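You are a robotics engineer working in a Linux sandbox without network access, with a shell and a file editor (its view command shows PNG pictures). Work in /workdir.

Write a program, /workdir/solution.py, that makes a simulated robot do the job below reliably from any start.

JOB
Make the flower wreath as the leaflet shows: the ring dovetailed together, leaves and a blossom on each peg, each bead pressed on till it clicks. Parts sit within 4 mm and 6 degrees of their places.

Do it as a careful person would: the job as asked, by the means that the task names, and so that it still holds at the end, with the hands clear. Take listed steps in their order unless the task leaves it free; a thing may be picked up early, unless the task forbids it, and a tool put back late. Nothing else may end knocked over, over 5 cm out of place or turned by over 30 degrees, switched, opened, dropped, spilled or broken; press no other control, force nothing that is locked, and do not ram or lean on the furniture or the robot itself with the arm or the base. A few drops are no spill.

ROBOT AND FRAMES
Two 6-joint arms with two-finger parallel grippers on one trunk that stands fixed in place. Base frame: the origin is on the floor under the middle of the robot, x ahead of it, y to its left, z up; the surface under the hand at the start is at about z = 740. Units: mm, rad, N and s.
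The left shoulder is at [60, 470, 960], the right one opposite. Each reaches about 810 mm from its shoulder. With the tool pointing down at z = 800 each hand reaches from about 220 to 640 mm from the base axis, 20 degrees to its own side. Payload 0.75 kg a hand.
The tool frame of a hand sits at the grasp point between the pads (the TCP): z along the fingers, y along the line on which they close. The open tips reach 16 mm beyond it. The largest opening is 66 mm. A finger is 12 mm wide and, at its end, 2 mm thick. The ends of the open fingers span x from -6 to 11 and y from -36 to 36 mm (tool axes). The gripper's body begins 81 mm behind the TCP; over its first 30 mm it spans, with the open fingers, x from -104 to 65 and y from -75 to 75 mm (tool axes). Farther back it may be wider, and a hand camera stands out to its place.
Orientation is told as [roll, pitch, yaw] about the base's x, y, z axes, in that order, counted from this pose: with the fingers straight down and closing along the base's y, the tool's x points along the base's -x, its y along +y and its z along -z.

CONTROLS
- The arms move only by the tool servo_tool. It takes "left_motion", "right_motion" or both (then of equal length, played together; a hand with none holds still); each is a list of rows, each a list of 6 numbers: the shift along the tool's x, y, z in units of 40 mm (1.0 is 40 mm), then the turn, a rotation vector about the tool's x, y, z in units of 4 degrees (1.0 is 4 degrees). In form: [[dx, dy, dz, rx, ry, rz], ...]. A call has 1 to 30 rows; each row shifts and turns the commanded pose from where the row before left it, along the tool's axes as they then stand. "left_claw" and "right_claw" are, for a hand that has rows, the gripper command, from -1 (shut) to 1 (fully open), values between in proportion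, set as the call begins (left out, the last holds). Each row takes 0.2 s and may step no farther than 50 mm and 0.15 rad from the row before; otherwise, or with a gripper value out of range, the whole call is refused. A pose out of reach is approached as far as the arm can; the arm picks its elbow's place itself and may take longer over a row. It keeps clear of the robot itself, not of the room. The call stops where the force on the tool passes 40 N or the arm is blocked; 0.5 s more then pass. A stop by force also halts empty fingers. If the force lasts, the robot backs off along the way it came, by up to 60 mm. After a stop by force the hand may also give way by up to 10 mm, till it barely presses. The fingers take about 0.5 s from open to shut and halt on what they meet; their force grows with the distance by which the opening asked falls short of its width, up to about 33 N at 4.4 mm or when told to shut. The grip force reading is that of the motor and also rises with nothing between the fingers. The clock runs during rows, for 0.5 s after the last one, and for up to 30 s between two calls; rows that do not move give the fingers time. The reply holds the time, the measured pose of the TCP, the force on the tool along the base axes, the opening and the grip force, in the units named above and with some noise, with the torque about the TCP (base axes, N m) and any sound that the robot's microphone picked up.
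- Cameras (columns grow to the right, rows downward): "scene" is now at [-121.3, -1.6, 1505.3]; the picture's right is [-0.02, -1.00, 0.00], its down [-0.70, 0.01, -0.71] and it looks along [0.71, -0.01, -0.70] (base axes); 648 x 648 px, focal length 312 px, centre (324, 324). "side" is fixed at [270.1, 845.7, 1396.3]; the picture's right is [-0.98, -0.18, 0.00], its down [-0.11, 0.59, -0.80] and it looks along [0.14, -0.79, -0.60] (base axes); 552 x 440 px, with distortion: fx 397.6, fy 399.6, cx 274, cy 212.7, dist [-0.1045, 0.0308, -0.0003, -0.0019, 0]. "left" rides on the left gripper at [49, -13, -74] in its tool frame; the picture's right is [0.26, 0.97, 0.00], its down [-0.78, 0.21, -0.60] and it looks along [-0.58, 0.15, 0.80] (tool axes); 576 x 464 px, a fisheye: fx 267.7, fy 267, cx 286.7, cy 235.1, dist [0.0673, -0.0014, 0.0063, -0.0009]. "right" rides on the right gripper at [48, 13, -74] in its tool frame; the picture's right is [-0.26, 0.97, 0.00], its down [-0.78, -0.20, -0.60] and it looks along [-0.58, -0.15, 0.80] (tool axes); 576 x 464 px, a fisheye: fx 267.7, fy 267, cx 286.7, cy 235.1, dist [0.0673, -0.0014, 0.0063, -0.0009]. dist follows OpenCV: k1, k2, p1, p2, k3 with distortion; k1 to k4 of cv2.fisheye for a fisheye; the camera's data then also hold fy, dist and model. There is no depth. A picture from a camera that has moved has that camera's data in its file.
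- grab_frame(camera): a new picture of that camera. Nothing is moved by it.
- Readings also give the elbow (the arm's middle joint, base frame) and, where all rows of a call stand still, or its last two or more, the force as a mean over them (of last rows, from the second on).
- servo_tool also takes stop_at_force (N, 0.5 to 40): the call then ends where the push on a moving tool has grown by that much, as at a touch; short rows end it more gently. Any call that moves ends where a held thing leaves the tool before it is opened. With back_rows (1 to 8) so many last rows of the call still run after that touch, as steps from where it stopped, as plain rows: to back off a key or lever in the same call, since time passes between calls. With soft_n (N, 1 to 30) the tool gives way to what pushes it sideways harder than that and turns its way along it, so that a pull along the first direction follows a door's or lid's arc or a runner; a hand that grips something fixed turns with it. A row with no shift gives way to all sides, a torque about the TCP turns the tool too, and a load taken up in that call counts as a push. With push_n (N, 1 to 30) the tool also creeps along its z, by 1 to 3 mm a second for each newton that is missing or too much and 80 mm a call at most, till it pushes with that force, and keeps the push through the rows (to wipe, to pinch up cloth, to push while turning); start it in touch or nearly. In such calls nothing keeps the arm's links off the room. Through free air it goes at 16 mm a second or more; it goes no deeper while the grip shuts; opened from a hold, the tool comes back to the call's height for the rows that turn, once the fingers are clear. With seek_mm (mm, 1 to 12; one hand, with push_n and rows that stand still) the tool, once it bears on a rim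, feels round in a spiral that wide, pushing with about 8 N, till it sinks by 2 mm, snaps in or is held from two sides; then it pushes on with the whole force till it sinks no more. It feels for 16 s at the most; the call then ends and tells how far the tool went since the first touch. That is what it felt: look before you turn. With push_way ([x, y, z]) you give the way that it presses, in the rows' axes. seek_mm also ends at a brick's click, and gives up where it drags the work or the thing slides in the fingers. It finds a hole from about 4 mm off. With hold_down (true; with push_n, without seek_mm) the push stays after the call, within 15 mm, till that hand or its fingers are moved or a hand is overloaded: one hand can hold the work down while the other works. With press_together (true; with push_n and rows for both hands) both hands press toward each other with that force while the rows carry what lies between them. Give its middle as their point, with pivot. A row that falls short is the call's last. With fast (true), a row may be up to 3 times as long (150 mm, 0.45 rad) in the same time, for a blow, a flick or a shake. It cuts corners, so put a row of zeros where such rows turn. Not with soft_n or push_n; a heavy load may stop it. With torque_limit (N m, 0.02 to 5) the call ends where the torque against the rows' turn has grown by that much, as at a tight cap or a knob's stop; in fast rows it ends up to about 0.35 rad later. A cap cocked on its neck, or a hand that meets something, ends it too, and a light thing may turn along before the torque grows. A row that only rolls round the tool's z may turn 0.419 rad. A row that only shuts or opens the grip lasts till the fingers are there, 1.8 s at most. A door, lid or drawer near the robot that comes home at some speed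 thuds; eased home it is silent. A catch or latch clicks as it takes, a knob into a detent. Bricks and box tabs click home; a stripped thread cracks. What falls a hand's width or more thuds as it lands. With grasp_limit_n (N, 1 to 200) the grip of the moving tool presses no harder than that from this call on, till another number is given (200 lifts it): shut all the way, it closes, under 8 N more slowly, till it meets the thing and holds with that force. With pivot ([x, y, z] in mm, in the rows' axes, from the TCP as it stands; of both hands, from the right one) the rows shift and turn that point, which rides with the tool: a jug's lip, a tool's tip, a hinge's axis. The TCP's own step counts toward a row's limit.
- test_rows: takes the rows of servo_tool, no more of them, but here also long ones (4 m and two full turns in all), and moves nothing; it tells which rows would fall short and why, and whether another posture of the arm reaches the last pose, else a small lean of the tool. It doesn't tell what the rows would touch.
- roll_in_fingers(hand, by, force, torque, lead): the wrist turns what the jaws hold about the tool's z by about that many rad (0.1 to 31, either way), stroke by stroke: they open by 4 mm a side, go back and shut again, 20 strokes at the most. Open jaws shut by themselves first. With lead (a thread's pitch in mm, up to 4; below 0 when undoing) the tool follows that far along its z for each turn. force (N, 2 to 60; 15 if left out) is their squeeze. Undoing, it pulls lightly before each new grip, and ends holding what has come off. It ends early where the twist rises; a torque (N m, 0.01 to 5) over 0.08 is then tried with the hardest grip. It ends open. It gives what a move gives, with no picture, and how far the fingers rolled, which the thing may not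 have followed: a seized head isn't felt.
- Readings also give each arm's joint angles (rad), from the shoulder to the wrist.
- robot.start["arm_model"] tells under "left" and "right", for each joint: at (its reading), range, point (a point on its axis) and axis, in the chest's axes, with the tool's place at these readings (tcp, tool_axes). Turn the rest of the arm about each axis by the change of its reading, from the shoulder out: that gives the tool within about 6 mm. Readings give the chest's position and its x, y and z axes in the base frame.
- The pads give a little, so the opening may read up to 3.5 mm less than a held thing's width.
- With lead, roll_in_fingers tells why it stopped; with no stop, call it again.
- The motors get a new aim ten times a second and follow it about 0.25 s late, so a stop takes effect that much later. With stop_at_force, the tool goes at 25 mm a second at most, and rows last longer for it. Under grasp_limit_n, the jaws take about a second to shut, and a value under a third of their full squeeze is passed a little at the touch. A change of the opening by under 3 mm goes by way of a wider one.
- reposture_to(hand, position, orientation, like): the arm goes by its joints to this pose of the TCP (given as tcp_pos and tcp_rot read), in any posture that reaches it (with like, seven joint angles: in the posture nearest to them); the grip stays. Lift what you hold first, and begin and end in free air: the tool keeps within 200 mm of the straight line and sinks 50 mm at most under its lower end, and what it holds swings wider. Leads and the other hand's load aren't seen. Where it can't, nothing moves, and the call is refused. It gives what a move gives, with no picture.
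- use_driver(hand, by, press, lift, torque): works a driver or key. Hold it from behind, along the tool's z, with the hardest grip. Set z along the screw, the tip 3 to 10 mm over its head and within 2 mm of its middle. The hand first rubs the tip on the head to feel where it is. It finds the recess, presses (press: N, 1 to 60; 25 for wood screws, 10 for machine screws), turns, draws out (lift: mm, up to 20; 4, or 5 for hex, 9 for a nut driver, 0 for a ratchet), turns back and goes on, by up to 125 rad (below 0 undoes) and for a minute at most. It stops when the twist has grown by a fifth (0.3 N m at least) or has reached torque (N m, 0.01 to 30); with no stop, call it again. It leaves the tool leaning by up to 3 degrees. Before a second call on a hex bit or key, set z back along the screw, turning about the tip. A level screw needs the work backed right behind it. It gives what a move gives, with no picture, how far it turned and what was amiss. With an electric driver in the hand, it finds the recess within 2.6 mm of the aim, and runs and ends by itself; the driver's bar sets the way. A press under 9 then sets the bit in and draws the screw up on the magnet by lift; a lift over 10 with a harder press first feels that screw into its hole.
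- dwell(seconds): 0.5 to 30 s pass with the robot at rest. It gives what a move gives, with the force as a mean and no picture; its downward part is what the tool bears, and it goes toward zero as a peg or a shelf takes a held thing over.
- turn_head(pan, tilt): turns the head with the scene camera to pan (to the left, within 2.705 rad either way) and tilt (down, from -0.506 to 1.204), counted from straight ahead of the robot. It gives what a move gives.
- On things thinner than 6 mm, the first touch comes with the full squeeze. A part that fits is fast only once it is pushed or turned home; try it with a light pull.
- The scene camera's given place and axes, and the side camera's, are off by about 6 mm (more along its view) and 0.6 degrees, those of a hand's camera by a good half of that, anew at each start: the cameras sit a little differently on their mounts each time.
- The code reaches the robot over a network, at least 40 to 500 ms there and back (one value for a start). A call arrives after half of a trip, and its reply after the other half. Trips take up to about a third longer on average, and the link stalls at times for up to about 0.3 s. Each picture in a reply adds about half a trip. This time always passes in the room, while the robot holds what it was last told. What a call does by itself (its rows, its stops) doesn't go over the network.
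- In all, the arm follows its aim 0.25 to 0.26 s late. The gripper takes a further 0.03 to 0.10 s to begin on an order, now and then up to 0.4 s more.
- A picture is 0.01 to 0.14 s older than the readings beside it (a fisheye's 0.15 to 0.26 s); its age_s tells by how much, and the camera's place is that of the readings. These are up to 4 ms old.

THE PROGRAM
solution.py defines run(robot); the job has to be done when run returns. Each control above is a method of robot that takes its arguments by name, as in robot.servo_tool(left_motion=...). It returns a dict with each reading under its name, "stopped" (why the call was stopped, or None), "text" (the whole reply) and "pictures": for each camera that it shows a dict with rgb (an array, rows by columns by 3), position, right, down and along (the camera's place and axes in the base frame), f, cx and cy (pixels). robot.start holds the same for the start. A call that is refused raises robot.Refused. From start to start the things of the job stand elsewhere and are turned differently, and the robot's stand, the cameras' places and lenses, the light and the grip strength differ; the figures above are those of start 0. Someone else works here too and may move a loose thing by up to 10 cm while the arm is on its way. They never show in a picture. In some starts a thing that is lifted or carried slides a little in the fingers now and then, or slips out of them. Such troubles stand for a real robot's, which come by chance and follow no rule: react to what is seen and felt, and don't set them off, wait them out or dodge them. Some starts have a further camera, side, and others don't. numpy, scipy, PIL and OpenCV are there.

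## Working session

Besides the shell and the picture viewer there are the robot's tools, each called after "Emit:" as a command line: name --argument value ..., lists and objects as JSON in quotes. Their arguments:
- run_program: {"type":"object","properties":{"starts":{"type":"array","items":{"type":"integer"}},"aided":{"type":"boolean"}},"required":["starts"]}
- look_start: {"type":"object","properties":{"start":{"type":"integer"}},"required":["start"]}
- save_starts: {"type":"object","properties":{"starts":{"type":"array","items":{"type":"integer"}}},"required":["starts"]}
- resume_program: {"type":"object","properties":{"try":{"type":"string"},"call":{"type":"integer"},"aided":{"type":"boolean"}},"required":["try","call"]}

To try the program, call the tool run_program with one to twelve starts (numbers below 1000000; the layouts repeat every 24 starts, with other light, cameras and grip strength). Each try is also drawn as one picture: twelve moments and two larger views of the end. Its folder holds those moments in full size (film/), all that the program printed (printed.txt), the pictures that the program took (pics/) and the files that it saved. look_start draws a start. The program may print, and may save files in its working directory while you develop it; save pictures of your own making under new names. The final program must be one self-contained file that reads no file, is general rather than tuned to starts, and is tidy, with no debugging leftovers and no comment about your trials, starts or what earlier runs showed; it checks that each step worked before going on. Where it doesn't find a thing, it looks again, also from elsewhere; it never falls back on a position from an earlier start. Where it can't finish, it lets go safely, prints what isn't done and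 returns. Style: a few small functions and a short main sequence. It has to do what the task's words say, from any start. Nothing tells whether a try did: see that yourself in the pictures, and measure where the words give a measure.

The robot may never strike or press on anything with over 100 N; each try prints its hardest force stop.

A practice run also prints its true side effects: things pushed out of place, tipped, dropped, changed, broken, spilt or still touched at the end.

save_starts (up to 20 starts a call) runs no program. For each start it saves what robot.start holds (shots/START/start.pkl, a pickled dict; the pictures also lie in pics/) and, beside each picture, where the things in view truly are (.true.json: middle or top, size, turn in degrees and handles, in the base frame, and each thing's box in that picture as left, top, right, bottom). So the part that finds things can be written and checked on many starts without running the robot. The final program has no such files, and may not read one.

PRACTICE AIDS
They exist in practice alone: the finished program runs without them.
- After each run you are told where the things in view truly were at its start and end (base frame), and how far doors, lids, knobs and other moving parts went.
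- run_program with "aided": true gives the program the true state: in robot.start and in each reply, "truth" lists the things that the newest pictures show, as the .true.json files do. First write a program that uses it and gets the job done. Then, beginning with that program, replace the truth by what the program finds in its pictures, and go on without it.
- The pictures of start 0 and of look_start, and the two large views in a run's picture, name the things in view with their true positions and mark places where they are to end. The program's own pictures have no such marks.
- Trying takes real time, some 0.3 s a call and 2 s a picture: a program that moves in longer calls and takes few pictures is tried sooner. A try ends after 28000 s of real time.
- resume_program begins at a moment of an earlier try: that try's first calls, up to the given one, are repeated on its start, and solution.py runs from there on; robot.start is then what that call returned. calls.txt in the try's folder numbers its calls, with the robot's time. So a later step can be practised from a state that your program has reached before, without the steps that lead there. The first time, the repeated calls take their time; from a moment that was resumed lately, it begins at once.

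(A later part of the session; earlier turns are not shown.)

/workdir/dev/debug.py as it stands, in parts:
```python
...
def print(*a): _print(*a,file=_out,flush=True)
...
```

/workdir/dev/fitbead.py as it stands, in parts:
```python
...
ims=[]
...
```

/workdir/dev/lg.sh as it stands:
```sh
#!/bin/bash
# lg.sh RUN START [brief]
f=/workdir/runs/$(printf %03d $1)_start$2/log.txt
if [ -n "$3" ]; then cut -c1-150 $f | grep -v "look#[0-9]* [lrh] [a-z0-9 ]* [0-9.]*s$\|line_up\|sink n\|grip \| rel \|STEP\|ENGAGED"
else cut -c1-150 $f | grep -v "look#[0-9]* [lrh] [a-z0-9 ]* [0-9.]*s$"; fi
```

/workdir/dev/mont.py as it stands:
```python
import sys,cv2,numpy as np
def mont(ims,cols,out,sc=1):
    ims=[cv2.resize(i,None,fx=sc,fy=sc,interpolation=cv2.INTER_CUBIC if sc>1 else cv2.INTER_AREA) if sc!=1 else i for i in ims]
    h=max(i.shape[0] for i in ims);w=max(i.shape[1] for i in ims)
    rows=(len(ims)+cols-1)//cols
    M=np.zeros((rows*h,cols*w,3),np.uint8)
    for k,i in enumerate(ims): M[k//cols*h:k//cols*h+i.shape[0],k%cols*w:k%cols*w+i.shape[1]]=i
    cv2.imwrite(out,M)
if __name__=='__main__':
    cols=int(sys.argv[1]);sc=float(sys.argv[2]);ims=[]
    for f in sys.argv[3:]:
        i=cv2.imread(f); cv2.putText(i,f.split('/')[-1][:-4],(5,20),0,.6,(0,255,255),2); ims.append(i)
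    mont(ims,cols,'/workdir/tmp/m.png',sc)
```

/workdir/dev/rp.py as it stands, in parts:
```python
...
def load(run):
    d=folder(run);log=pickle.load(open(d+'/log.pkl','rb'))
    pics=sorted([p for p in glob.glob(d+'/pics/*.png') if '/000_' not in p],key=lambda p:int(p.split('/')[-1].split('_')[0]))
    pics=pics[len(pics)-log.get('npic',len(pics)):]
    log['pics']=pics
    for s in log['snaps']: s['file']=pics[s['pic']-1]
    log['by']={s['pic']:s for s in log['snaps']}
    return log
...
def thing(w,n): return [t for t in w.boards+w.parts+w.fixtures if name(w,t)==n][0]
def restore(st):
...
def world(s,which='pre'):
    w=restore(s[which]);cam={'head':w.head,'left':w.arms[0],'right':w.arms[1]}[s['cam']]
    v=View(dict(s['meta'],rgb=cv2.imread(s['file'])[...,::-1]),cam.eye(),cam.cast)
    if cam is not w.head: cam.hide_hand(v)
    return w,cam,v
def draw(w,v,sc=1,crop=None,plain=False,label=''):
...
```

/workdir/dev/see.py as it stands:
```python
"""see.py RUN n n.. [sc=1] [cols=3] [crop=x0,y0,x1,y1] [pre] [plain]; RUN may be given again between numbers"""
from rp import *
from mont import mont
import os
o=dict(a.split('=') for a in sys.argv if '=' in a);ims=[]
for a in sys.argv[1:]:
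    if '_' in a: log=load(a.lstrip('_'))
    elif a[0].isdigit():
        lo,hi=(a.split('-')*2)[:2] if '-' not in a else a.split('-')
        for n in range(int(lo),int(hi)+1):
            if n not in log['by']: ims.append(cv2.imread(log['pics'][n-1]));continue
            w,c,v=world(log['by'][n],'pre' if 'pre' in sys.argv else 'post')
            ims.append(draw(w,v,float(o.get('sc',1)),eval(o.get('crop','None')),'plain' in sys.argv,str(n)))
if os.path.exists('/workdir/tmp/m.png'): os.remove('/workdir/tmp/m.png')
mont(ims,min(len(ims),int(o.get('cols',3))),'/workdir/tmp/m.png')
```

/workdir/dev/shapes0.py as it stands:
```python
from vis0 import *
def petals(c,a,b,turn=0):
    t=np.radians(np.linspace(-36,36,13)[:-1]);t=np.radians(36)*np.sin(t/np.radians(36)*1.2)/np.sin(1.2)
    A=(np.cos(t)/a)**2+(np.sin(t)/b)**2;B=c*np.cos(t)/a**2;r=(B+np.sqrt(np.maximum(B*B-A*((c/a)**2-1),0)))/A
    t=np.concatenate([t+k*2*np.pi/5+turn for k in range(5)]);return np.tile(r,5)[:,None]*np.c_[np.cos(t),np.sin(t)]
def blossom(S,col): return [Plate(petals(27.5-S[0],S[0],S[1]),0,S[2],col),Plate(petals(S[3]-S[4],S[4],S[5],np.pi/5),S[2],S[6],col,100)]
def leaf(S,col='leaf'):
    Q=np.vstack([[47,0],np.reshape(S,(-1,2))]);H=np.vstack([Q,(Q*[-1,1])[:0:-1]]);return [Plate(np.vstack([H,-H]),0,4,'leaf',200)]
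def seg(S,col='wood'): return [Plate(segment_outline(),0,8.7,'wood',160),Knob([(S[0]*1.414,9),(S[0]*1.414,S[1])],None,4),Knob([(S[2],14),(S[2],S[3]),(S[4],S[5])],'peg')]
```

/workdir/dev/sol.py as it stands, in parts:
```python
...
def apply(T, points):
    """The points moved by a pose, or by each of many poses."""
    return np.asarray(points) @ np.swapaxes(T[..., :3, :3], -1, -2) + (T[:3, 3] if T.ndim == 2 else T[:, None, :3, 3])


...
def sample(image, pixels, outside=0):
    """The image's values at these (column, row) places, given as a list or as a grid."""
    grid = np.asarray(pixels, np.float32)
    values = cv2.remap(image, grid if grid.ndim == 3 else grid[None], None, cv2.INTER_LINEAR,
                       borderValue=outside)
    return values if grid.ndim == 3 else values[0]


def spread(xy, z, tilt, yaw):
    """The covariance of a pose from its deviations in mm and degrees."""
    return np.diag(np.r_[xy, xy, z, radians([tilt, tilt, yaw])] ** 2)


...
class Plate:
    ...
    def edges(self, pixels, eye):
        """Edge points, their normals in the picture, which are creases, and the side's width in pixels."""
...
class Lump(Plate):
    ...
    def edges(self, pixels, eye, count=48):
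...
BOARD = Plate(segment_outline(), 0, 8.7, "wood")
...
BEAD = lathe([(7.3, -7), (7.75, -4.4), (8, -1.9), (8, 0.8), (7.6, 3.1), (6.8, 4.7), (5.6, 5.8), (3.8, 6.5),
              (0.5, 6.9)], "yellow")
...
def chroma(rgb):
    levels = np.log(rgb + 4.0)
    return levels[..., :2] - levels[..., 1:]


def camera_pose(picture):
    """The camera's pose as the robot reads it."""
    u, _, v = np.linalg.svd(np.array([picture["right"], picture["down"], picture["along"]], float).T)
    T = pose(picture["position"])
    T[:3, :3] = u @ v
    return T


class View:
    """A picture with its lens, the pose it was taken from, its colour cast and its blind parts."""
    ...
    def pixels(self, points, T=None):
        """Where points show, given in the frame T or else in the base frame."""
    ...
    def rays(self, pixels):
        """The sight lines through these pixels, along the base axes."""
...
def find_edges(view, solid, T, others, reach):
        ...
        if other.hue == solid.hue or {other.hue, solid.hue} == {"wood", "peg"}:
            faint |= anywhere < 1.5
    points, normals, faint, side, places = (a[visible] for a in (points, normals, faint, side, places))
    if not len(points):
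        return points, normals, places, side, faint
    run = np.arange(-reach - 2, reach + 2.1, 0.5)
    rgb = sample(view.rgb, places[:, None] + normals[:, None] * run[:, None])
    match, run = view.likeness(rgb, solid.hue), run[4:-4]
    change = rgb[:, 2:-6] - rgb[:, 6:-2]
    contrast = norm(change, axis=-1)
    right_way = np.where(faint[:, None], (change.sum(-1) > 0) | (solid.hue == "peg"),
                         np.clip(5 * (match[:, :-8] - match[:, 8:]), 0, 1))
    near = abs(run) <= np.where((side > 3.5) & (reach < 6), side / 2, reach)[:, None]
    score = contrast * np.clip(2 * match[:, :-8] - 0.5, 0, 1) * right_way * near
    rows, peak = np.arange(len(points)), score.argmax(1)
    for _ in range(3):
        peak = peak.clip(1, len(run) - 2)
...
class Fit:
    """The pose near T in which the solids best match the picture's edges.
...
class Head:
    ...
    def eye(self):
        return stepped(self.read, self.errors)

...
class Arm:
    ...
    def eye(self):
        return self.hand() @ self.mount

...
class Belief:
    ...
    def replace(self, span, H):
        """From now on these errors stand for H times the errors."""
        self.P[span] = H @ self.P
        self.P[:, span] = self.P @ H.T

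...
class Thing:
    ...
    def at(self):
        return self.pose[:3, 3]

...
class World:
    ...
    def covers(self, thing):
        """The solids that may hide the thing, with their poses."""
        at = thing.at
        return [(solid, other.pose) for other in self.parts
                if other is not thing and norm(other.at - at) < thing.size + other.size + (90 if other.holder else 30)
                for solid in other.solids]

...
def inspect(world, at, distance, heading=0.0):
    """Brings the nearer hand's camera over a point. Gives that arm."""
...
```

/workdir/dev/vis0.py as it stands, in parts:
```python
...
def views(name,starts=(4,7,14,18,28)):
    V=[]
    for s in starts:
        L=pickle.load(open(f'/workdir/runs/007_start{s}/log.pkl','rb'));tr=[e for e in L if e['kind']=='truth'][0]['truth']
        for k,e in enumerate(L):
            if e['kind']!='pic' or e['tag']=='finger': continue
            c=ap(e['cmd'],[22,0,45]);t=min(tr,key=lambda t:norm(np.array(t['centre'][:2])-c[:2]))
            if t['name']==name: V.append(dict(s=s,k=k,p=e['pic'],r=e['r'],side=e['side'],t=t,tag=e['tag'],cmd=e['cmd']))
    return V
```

View /workdir/tmp/m.png

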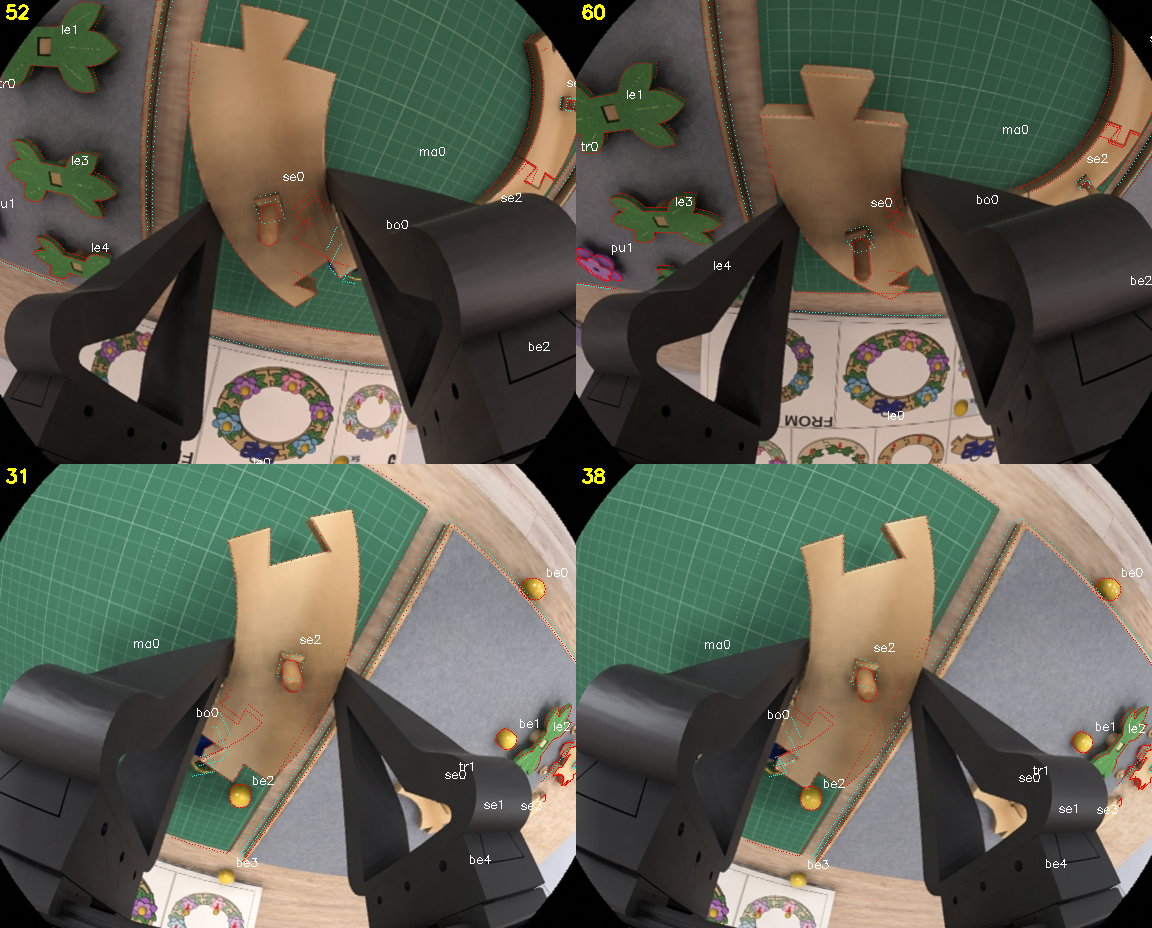

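```bash
cd /workdir && grep "look#" runs/016_start3/log.txt | awk '$1>795 && $1<850' | cut -c1-100; dev/lg.sh 16 3 | awk '$1>1067 && $1<1160' | cut -c1-100; python3 dev/see.py 16_3 92-97 cols=3 sc=0.8
```

```text
 808  look#92 l bo0 le0 le1 ma0 se0 se1 se4 tr0 0.1s
 810  look#93 l le0 ma0 se0 tr0 0.1s
 816  look#94 l le0 ma0 se0 0.1s
 817  look#95 l le0 ma0 se0 se4 0.1s
 824  look#96 l le0 ma0 se0 0.1s
 826  look#97 l le0 ma0 se0 se4 0.1s
 833  look#98 l le0 ma0 se0 se4 0.1s
 835  look#99 l ma0 se0 se4 0.1s
 843  look#100 l ma0 se0 0.1s
 845  look#101 l le0 ma0 se0 0.1s
 849  look#102 l ma0 se0 0.1s
1076  line_up n 2 off 1.38 -0.3
1077  sink n 1 off 3.65 0.3
1079  grip 0.0 -> 41.5
1100  line_up n 3 off 0.50 -1.4
1103  sink n 2 off 1.73 1.0
1103    rel [3.3 1.6 9.3|4.8 -0.5 0.4] j3 1.10
1104    rel [2.8 0.0 9.9|5.0 -0.2 0.5] j3 1.10
1106  line_up n 1 off 0.44 2.0
1109  sink n 2 off 0.95 -0.2
1109    rel [1.0 1.3 8.9|5.2 -0.6 0.2] j3 0.98
1111    rel [0.7 -1.8 7.9|4.8 -0.1 0.0] j3 0.98
1113  line_up n 1 off 0.16 1.5
1116  sink n 2 off 1.94 0.6
1116    rel [3.5 1.8 9.4|5.1 -0.4 -0.5] j3 0.80
1118    rel [4.4 -0.2 10.0|5.0 -0.1 1.1] j3 0.79
1126  line_up n 6 off 0.65 -0.9
1129  sink n 2 off 1.17 0.2
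1129    rel [1.1 1.3 8.7|4.0 -0.2 -1.4] j3 0.59
1130    rel [1.4 1.2 12.4|4.1 0.0 -1.7] j3 0.57
1150  line_up n 9 off 7.77 52.7
1156  sink n 2 off 8.12 45.7
1156    rel [0.8 0.2 52.9|2.1 -0.1 -0.2] j3 0.20
1158    rel [-1.8 -8.8 60.6|-0.1 0.8 -0.2] j3 0.22
```

View /workdir/tmp/m.png

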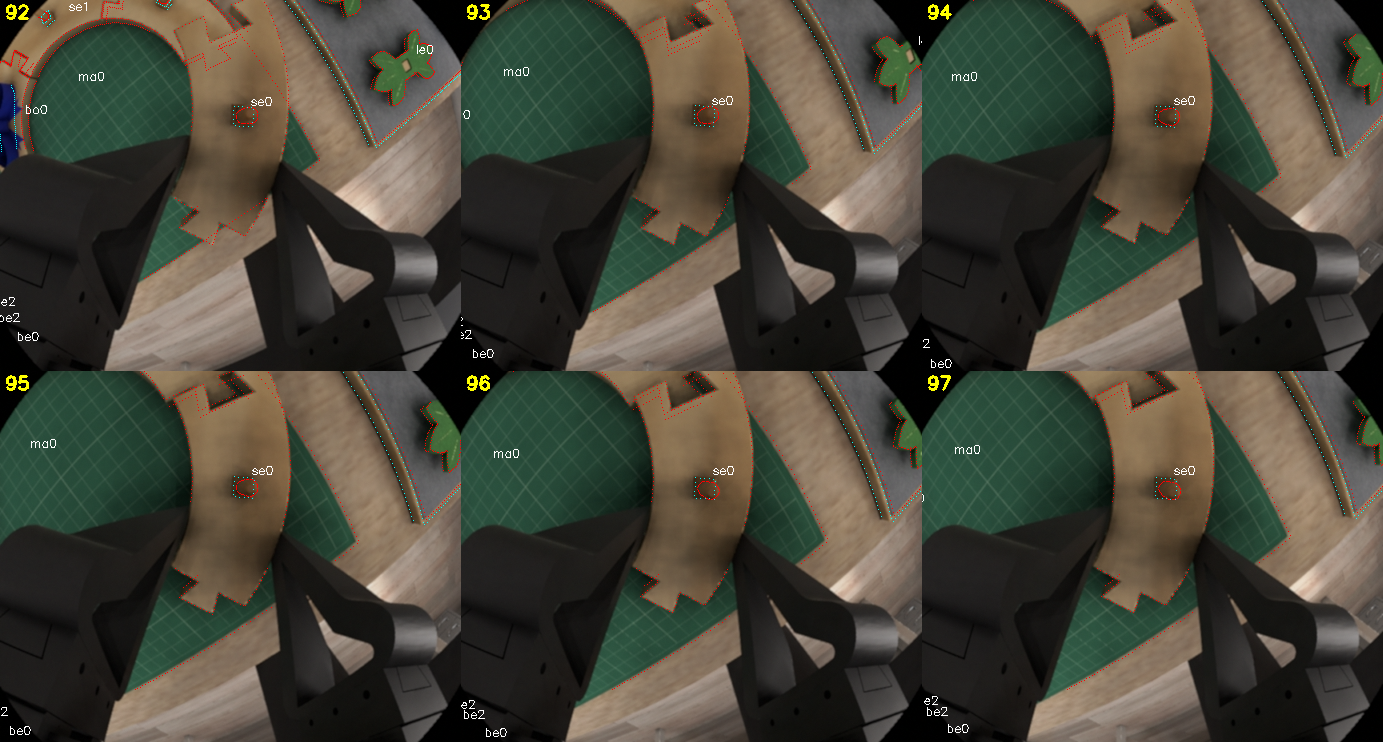

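```bash
cd /workdir && cat dev/mv.py; python3 dev/mv.py 16_3 1094 1118; python3 dev/mv.py 16_0 238 264
```

```text
"""mv.py RUN t0 t1: moves in (radial, tangential, up) mm and joint leads in mrad"""
from rp import *
log=load(sys.argv[1]);t0,t1=map(float,sys.argv[2:4])
def P(q): return (chain(q)@TIPS)[:3,3]
def g(a,n=1): return ' '.join(('%5.1f' if n else '%4.0f')%x for x in a)
for m in log['moves']:
    if t0<=m['t']<=t1:
        R=about('z',-m['q'][0])[:3,:3]
        print('%4.0f n%d want'%(m['t'],m['n']),g(R@(P(m['goal'])-P(m['q0']))),'| miss',g(R@(P(m['q'])-P(m['goal']))),'| dq',g(1e3*(m['goal']-m['q0']),0),'| got',g(1e3*(m['q']-m['q0']),0),'| lead',g(1e3*(m['c']-m['q']),0))
        q=m['q']
print(q,P(q),np.array(friction(q))*1e3)
1096 n1 want  -0.8   2.1  -2.7 | miss  -1.0  -0.1  -1.9 | dq    4    4    1   -1   -3    7 | got    4    4    8   -2  -10    5 | lead    3   -8   -6   -2   -5    7
1098 n1 want   1.0   0.0   0.0 | miss  -0.7  -0.2  -1.3 | dq   -1    4   -7    3    4    1 | got    0    4   -4   -4    1   12 | lead   -3   -8  -15    8    3   -7
1099 n1 want   0.9   0.4   0.8 | miss  -0.7  -0.4  -0.8 | dq   -1    2   -5    7    3  -10 | got   -0    1   -2    0    1   -1 | lead   -2   -7  -16    9    2  -12
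1100 n1 want   0.7   0.3  -5.2 | miss   2.6  -0.4   3.2 | dq   -1   12   -5   10   -8  -14 | got   -1   11  -11    7  -10  -15 | lead   -2   -6   -7    7   -8   -3
1101 n1 want  -2.6   0.3  -4.7 | miss   1.7  -0.7   2.4 | dq   -0    5    6    5   -1   -1 | got   -1    0    9    5  -11   -3 | lead    0   -3   -4    2    2    1
1103 n1 want  -0.0   0.1   4.7 | miss  -2.3   2.0  -4.1 | dq    0   -9    1   -3    8    4 | got    3   -5    5   -4    7    3 | lead   -2  -52   -5   -2    2    5
1104 n3 want  -2.1   4.2   8.0 | miss   0.0  -0.3  -0.0 | dq   18   23 -110 -109  156  119 | got   18   24 -112 -109  158  120 | lead    4   -9  -11   -3   -1    3
1106 n2 want  -0.0   0.2  -8.5 | miss   1.1   0.2   2.4 | dq    1   15    1    3  -17   -4 | got    1   10    5    2  -23   -6 | lead    2   -3   -4    4   -4   -1
1108 n1 want  -1.1  -0.2  -3.9 | miss   0.7   0.6   1.3 | dq   -1    8   -4    2    4    2 | got   -1    6   -3    6    1   -1 | lead   -2   -6  -14   -1    4    7
1109 n1 want  -0.0   0.1   5.2 | miss  -3.3   2.2  -5.7 | dq    0  -10    1   -2    9    2 | got    3   -3    4   -2   12    4 | lead   -2  -55   -5   -2   -3    3
1111 n3 want   1.3   2.7  10.0 | miss  -0.1  -0.0  -0.7 | dq   14   52 -165  -68  184   67 | got   14   49 -156  -69  175   67 | lead    3   -5  -22   -3   10    5
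1113 n1 want   0.1  -0.0  -7.8 | miss   2.3  -0.1   2.7 | dq   -0   18   -9    2   -5   -0 | got    0   17  -14   -1   -8    3 | lead   -1   -6   -8    6   -7   -4
1115 n1 want  -2.3   0.1  -4.2 | miss   2.0   0.0   2.0 | dq   -1    4    5    3   -0   -3 | got   -1    1    6    7   -8   -4 | lead   -1   -5   -1   -0    1   -2
1116 n1 want  -0.0   0.1   4.6 | miss  -2.2   1.9  -3.7 | dq    0   -8    0   -1    8    1 | got    3   -3    2   -2   11    3 | lead   -2  -53   -8   -1   -1    3
1118 n3 want  -2.5   6.6   8.0 | miss   0.8   0.2  -1.2 | dq   22   73 -194  -57  197   75 | got   24   81 -207  -62  201   76 | lead    2  -16   -1    2   -2    3
[-1.07  1.17  0.59  0.12  1.19  2.69] [ 331.14 -549.21 -200.06] [[ -2.9  -52.55 -10.    -2.8   -3.7   -3.4 ]
 [  2.9  -10.76   2.     1.8    3.7    3.4 ]]
 238 n1 want  -1.1  -0.1  -1.9 | miss   0.9   0.2  -0.3 | dq   -0    1    6    1   -4   -2 | got    0    2    4    1   -7   -5 | lead   -1  -17    3    2   -0   -0
 240 n1 want  -1.3  -0.3  -0.6 | miss  -0.0  -1.2  -0.4 | dq   -1   -2    5   -0    0    1 | got   -3   -2    7    3   -2   -2 | lead    0  -51   -0   -2    4    5
 241 n1 want   0.2   1.9  -0.0 | miss   0.5  -0.7  -1.4 | dq    4    1   -3   -4    2    4 | got    3    5   -6   -5    0    7 | lead    3  -12   -9    0    6    1
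 242 n1 want  -0.5   0.8  -5.2 | miss   1.2  -0.3  -0.1 | dq    1    8    2    4  -10   -7 | got   -0   12   -3    5  -10   -7 | lead    2  -11    7    2   -2   -2
 243 n1 want   0.0  -0.0   4.7 | miss  -0.6   1.6  -4.2 | dq    0   -9    1   -2    8    3 | got    2    4  -13   -2   19    7 | lead   -2  -64   13   -1   -6   -1
 244 n2 want   3.0   1.7   9.0 | miss  -0.1  -0.4  -2.1 | dq   13   30 -108  -62  121   68 | got   13   38 -119  -64  130   69 | lead    2  -16   -1    2   -4    1
 246 n1 want  -0.1   0.5  -6.3 | miss   2.4   0.3   2.0 | dq    1    7   10    4  -22   -6 | got    2    7    4    0  -24    1 | lead   -0  -10    9    8   -1   -9
 247 n1 want  -2.5  -0.3  -3.5 | miss   2.0   1.2   2.3 | dq   -2    2    7    4   -0   -7 | got   -1    2   -0    8    0  -10 | lead   -4   -9    9   -0   -2    0
 249 n1 want   0.0  -0.0   5.7 | miss  -0.3   0.9  -2.8 | dq    0  -10    0   -2   10    3 | got    2   -2   -7   -3   14    1 | lead   -2  -60    6    1   -1    5
 250 n2 want   2.4   0.7   2.7 | miss  -0.7  -0.8   0.1 | dq    7   26  -70  -28   66   35 | got    5   26  -71  -27   72   37 | lead    4   -9   -9   -1   -2   -0
 252 n1 want   0.6   0.7   0.1 | miss  -0.9   0.9   0.1 | dq    2   -0    1   -1   -4   -3 | got    4    2   -5   -5    6    0 | lead    0  -39    6    4  -14   -6
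 253 n1 want   1.5  -1.4  -0.2 | miss   0.4  -0.3   0.4 | dq   -3    1    1    4   -8   -3 | got   -4   -0    2    6  -10   -9 | lead   -2  -13   -1    2   -3    1
 254 n1 want  -0.8   0.6   0.0 | miss  -1.2   0.2  -1.0 | dq    2   -2    3   -2    1    5 | got    2    0    1   -4    7    7 | lead    1  -54    3    1   -4    1
 255 n1 want   1.8  -0.2   0.3 | miss  -1.4   0.3  -0.4 | dq   -1    2   -4    2   -5   -1 | got    1   -1    3   -2   -6    2 | lead   -4   -6  -17    8   -3   -6
 256 n1 want   1.4  -0.3  -5.6 | miss   0.7   0.6   3.1 | dq   -2   14   -8    5   -8   -6 | got   -2   10   -9    8   -5  -13 | lead   -3   -5  -10    1   -8    4
 257 n1 want  -0.8  -0.6  -4.6 | miss   2.0   0.6   3.4 | dq    0    7    1   -3   -5    7 | got   -0    3   -1    2   -8    0 | lead    0   -5    3   -4   -2    8
 258 n1 want   0.0  -0.0   4.8 | miss   0.2   1.0  -1.8 | dq    0   -9    0   -1    8    2 | got    2   -1  -10   -4   14    6 | lead   -3  -60    7    3   -5   -2
 260 n2 want   0.8   2.1   2.4 | miss  -0.6   0.0  -1.0 | dq    9   24  -63  -27   65   30 | got   10   24  -60  -29   62   30 | lead    1   -9  -15    2    4    2
 262 n1 want   0.4  -0.0  -5.5 | miss   0.8   0.6   1.2 | dq   -1   12   -4    3   -8   -2 | got   -0   15  -15    4    2   -4 | lead   -3  -13   -0    3  -14   -2
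 263 n1 want   1.4  -0.3  -6.4 | miss   0.6   0.3   1.5 | dq    3   26  -32  -12   14    6 | got    3   21  -27  -12    8    7 | lead    1   -4  -16    1    7    0
[-0.9   1.06  0.85  0.14  1.03  2.46] [ 410.14 -466.41 -214.11] [[ -2.9  -51.97 -10.    -2.8   -3.7   -3.4 ]
 [  2.9  -10.46   2.     1.8    3.7    3.4 ]]
```

```bash
cd /workdir && cat > dev/a.py <<'E'
from rp import *
from mont import mont
log=load(sys.argv[1]);ims=[]
for nm in sys.argv[2:]:
  c=[]
  for s in log['snaps']:
    w=restore(s['post']);cam=w.arms[s['cam']=='right'];t=thing(w,nm)
    if nm in s['seen']: c.append((norm(t.at-cam.eye()[:3,3]),s['pic']))
  for d,n in sorted(sorted(c)[:8],key=lambda x:x[1]):
    w,cam,v=world(log['by'][n],'post');t=thing(w,nm);p=v.pixels(t.at[None])[0].astype(int);r=int(267*13/d)
    p=np.clip(p,r,(575-r,463-r))
    ims.append(cv2.resize(draw(w,v,80/r,(p[0]-r,p[1]-r,p[0]+r,p[1]+r),label='%d %.0f %.1f'%(n,d,t.at[2]-740)),(160,160)))
  ims+=[ims[0]*0]*(-len(ims)%8)
mont(ims,8,'/workdir/tmp/m.png')
E
rm -f tmp/m.png; python3 dev/a.py 16_0 be0 be1 be2 be3 be4; cat dev/fitbead.py | head -60
```

```text
from shapes0 import *
from scipy.optimize import least_squares
def planes(p):
    m=(like(cv2.GaussianBlur(p['rgb'],(0,0),.8),'bead')>.5).astype(np.uint8);c=max(cv2.findContours(m,cv2.RETR_EXTERNAL,cv2.CHAIN_APPROX_NONE)[0],key=cv2.contourArea)[:,0].astype(float)
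    o=c.mean(0);a=np.linspace(0,2*np.pi,120,endpoint=False);d=np.c_[np.cos(a),np.sin(a)];H=cv2.convexHull(c.astype(np.float32))[:,0]-o
    r=np.min(np.where(d@d.T>.1,(H@d.T).max(0)[None]/np.maximum(d@d.T,.1),1e3),1);t=np.arange(-3,3.01,.25)
    I=pick(p['rgb'].astype(np.float32),o+d[:,None]*(r[:,None]+t)[...,None],cv2.INTER_CUBIC);y=I@[1,0,-1.];g=norm(I[:,:-6]-I[:,6:],axis=2)**4*(y[:,:-6]>y[:,6:])+1e-9;r=r+(g*t[3:-3]).sum(1)/g.sum(1)
    R=rays(p,o+d*r[:,None])@camT(p)[:3,:3].T;n=unit(np.cross(np.roll(R,-3,0)-np.roll(R,3,0),R));return n
def prof(S):
    r0,r1,z1,H,e=S;t=np.linspace(0,np.pi/2,12);return np.vstack([[r0,0],[r1,z1/2],np.c_[7.5*np.cos(t).clip(0)**e,z1+(H-z1)*np.sin(t)**e]])
def res(S,a,N):
    c=N@a;h=(np.c_[np.sqrt(1-c*c),c]@prof(S).T).max(1);x=np.linalg.lstsq(N,h,rcond=None)[0];return N@x-h,x
G=[]
for s in(0,24,48):
    P=[e for e in pickle.load(open(f'runs/006_start{s}/log.pkl','rb')) if e['kind']=='pic']
    G+=[[(planes(P[k]['pic']),P[k]['pic']) for k in ks] for ks in((37,38,39,40,42),(51,52,53))]
S=np.array([6.8,7.3,8,13.5,1.]);D=unit(np.random.default_rng(0).normal(size=(300,3)))
A=[min(D,key=lambda a:sum((res(S,a,N)[0]**2).sum() for N,p in g)) for g in G];A=[[-.24,-.55,-.8],[0,0,1]]*3
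o=least_squares(lambda x:np.concatenate([res(x[:5],unit(a),N)[0] for a,g in zip(x[5:].reshape(-1,3),G) for N,p in g]),np.r_[S,np.ravel(A)],loss='soft_l1',f_scale=.1)
S=o.x[:5];print(S,np.median(abs(o.fun))*1.48,prof(S).round(1).tolist())
for a,g in zip(unit(o.x[5:].reshape(-1,3)),G):
    X=np.array([res(S,a,N)[1] for N,p in g]);C=np.array([p['position'] for N,p in g]);print(a,'scale',((X-X.mean(0))*(C-C.mean(0))).sum()/((X-X.mean(0))**2).sum(),(C-X).mean(0))

ims=[]
for a,g in list(zip(unit(o.x[5:].reshape(-1,3)),G))[2:4]:
    for N,p in g[:3]:
        r,x=res(S,a,N);R=Rot.align_vectors([a],[[0,0,1]])[0].as_matrix();T=inv(camT(p))@T_(R,p['position']-x);pr=lambda X:proj(p,ap(T,X))
        im=cv2.resize(p['rgb'][...,::-1],None,fx=4,fy=4,interpolation=cv2.INTER_CUBIC)
        for k in(Knob(prof(S),0),Knob([(4,0)],0),Knob([(3,1)],0),Knob([(S[0],0)],0)): cv2.polylines(im,[(k.polys(pr)[0]*4+2).astype(np.int32)],True,(255,0,0))
        u=(pr([0,0,7])*4).astype(int).clip(140,9999);ims.append(im[u[1]-140:u[1]+140,u[0]-140:u[0]+140]);print(r.std().round(2),res(S,-a,N)[0].std().round(2))
mont(ims,6,'tmp/m.png')
```

View /workdir/tmp/m.png

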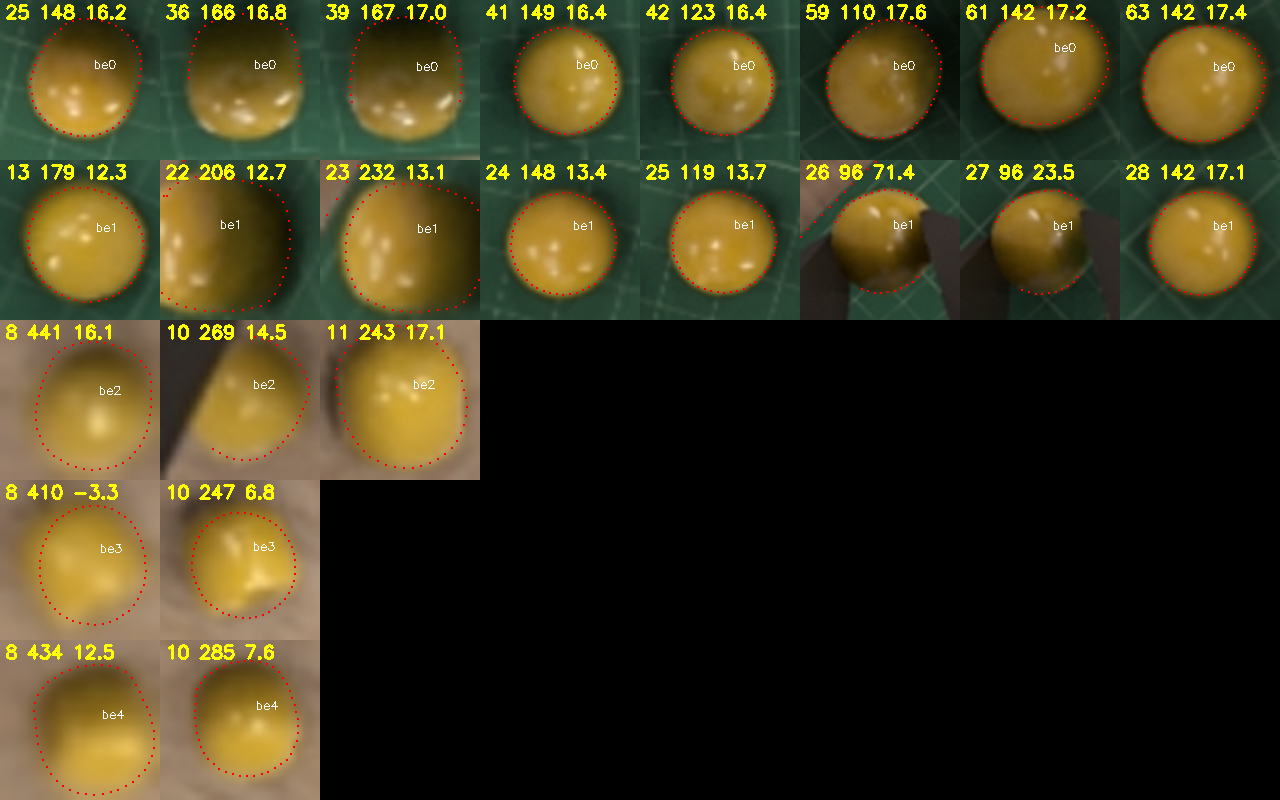

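```bash
cd /workdir && cat > dev/b.py <<'E'
from rp import *
import sol
log=load('16_0')
def prof(v,p,n):
    run=np.arange(-5,5.1,1.);return sample(v.rgb,p[None]+n[None]*run[:,None])
w,c,v=world(log['by'][42],'post');t=thing(w,'be0');T=t.T
pts,nr,_,_=BEAD.edges(lambda p:v.pixels(p,T),None)
for k in (0,12,24,36): print(prof(v,v.pixels(pts[k:k+1],T)[0],nr[k])[:,0].round())
w,c,v=world(log['by'][52],'post');t=thing(w,'se0');T=t.pose
pts,nr,*_=BOARD.edges(lambda p:v.pixels(p,T),apply(inv(T),v.T[:3,3]))
for k in (10,25,40,120,130,140): print(v.pixels(pts[k:k+1],T)[0],prof(v,v.pixels(pts[k:k+1],T)[0],nr[k])[:,0].round())
import inspect
src=inspect.getsource(sol.find_edges)
for g in (1,1.6,2.2,3):
    exec(src.replace("rgb[:, 2:-6] - rgb[:, 6:-2]","(lambda r:r[:, 2:-6] - r[:, 6:-2])((rgb/rgb.mean((1,2),keepdims=True))**%f*rgb.mean((1,2),keepdims=True)/%f)"%(g,g)),sol.__dict__)
    o=[]
    for n,nm in ((41,'be0'),(42,'be0'),(59,'be0'),(61,'be0'),(63,'be0'),(24,'be1'),(25,'be1'),(28,'be1'),(10,'be3'),(10,'be4'),(11,'be2'),(14,'se2'),(15,'se2'),(19,'bo0'),(20,'bo0'),(50,'se0'),(51,'se0'),(3,'le0'),(4,'le4'),(5,'pi0'),(5,'pu0')):
        w,c,v=world(log['by'][n],'post');t=thing(w,nm);ft=Fit(v,t.solids,t.T,spread(5,10,.1,3),w.covers(t),t.T);o.append(ft.T[2,3]-740 if ft.hits else np.nan)
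    print(g,np.round(o,1))
E
python3 dev/b.py 2>&1 | tail -20
```

```text
[171. 169. 168. 167. 161. 135.  93.  59.  45.  42.  44.]
[132. 130. 128. 122. 107.  76.  54.  48.  39.  32.  32.]
[123. 116. 108.  95.  72.  40.  22.  17.  17.  17.  18.]
[144. 132. 118. 104.  88.  69.  48.  33.  28.  26.  26.]
[187.81 100.98] [155. 155. 154. 151. 142. 135. 133. 135. 136. 138. 139.]
[199.94 176.83] [134. 136. 138. 137. 130. 104.  56.  37.  33.  33.  34.]
[225.58 235.57] [106. 106. 106. 104.  93.  71.  53.  45.  40.  43.  34.]
[354.06 247.06] [109.  76.  63.  61.  60.  60.  52.  32.  19.  16.  17.]
[336.71 216.64] [ 84.  84.  88.  99. 124. 127.  93.  59.  48.  49.  50.]
[326.16 176.02] [94. 89. 81. 68. 53. 39. 32. 32. 34. 39. 46.]
1 [16.8 16.4 18.  17.5 17.7 15.9 15.3 17.2  4.8 10.5 18.5  2.7  3.1  4.4  4.2  3.   3.1  nan 19.1  nan  nan]
1.6 [14.5 14.6 16.7 14.5 14.7 12.8 13.3 13.6 -0.  13.  18.5  2.2  2.8  3.9  3.9  2.6  2.9  nan 19.   nan  nan]
2.2 [11.8 13.6 15.6 13.2 12.8  8.5 11.5 10.  -5.1 14.  19.3  1.7  2.5  3.6  3.7  2.3  2.7  nan 18.8  nan  nan]
3 [ 8.7 11.3 13.8 11.3 11.5  5.5  9.4  7.1 -9.1 14.2 12.5  1.2  2.1  3.2  3.5  1.9  2.5  nan 18.4  nan  nan]
```

```bash
cd /workdir && cat > dev/a.py <<'E'
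from rp import *
from mont import mont
ims=[]
def crops(p,lab,maxn=1):
    v=View(p,camera_pose(p),np.zeros(2));m=np.uint8(chroma(cv2.blur(v.rgb,(3,3)))[...,1]>.8)&np.uint8(chroma(v.rgb)[...,0]>-.1)&np.uint8(v.rgb[...,0]>40)
    n,_,st,c=cv2.connectedComponentsWithStats(m)
    for k in np.argsort(-st[1:,4])[:maxn]+1:
        if st[k,4]<250: continue
        r=int(np.sqrt(st[k,4])*.9);im=cv2.getRectSubPix(np.uint8(v.rgb[...,::-1]),(2*r,2*r),tuple(c[k]));im=cv2.resize(im,(140,140),interpolation=cv2.INTER_CUBIC);cv2.putText(im,lab+' %d'%np.degrees(np.arccos(-v.rays(c[k])[2])),(2,12),0,.4,(255,255,255));ims.append(im)
for s in (0,24,48):
    P=[e for e in pickle.load(open(f'runs/006_start{s}/log.pkl','rb')) if e['kind']=='pic']
    for k in (37,38,39,40,41,42,51,52,53): crops(P[k]['pic'],'%d:%d'%(s,k))
for s in (4,7,14,18,28):
    L=pickle.load(open(f'runs/007_start{s}/log.pkl','rb'))
    try: P=[e for e in L if e['kind']=='pic']
    except Exception as e: print(s,type(L),e);continue
    print(s,len(P))
    for k,e in list(enumerate(P))[::3]:
        if len(ims)<54: crops(e['pic'],'%d:%d'%(s,k))
mont(ims,9,'/workdir/tmp/m.png')
E
rm -f tmp/m.png; python3 dev/a.py; head -c 1500 dev/beads.json
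```

```text
4 57
7 57
14 58
18 56
28 57
{"0": [[435.0, 16.0], [353.0, 12.0], [699.0, 270.0], [575.0, 388.0], [641.0, 412.0]], "1": [[697.0, 210.0], [557.0, 171.0], [425.0, 350.0], [303.0, 303.0], [629.0, 558.0]], "2": [[657.0, 417.0], [546.0, 274.0], [304.0, 356.0], [310.0, 282.0]], "3": [[671.0, 273.0], [480.0, 419.0], [450.0, 500.0], [383.0, 472.0], [328.0, 490.0], [487.0, 446.0]], "4": [[512.0, 396.0], [490.0, 321.0], [376.0, 261.0], [592.0, 428.0], [507.0, 440.0]], "5": [[651.0, 174.0], [496.0, 487.0], [513.0, 296.0], [437.0, 557.0], [390.0, 506.0]], "6": [[309.0, 369.0], [378.0, 590.0], [642.0, 215.0], [629.0, 352.0], [707.0, 511.0]], "7": [[405.0, 440.0], [296.0, 391.0]], "8": [[620.0, 453.0], [559.0, 468.0], [487.0, 427.0], [405.0, 466.0], [328.0, 208.0]], "9": [[505.0, 218.0], [305.0, 505.0], [303.0, 407.0], [291.0, 343.0]], "10": [[304.0, 355.0], [301.0, 472.0], [337.0, 415.0], [646.0, 270.0], [581.0, 466.0], [756.0, 99.0]], "11": [[312.0, 495.0], [393.0, 451.0], [509.0, 479.0]], "12": [[743.0, 138.0], [507.0, 509.0], [282.0, 323.0]], "13": [[291.0, 378.0], [591.0, 132.0], [647.0, 445.0], [626.0, 127.0], [692.0, 328.0]], "14": [[373.0, 368.0], [570.0, 405.0], [338.0, 239.0]], "15": [[670.0, 356.0], [632.0, 424.0], [302.0, 255.0], [303.0, 104.0]], "16": [[659.0, 532.0], [474.0, 531.0]], "17": [[662.0, 475.0], [340.0, 488.0], [302.0, 259.0]], "18": [[712.0, 342.0], [347.0, 250.0], [340.0, 347.0], [577.0, 428.0], [340.0, 412.0]], "19": [[631.0, 454.0], [541.0, 425.0], [494.0, 423.0], [400.0, 445.0]], "20": []
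```

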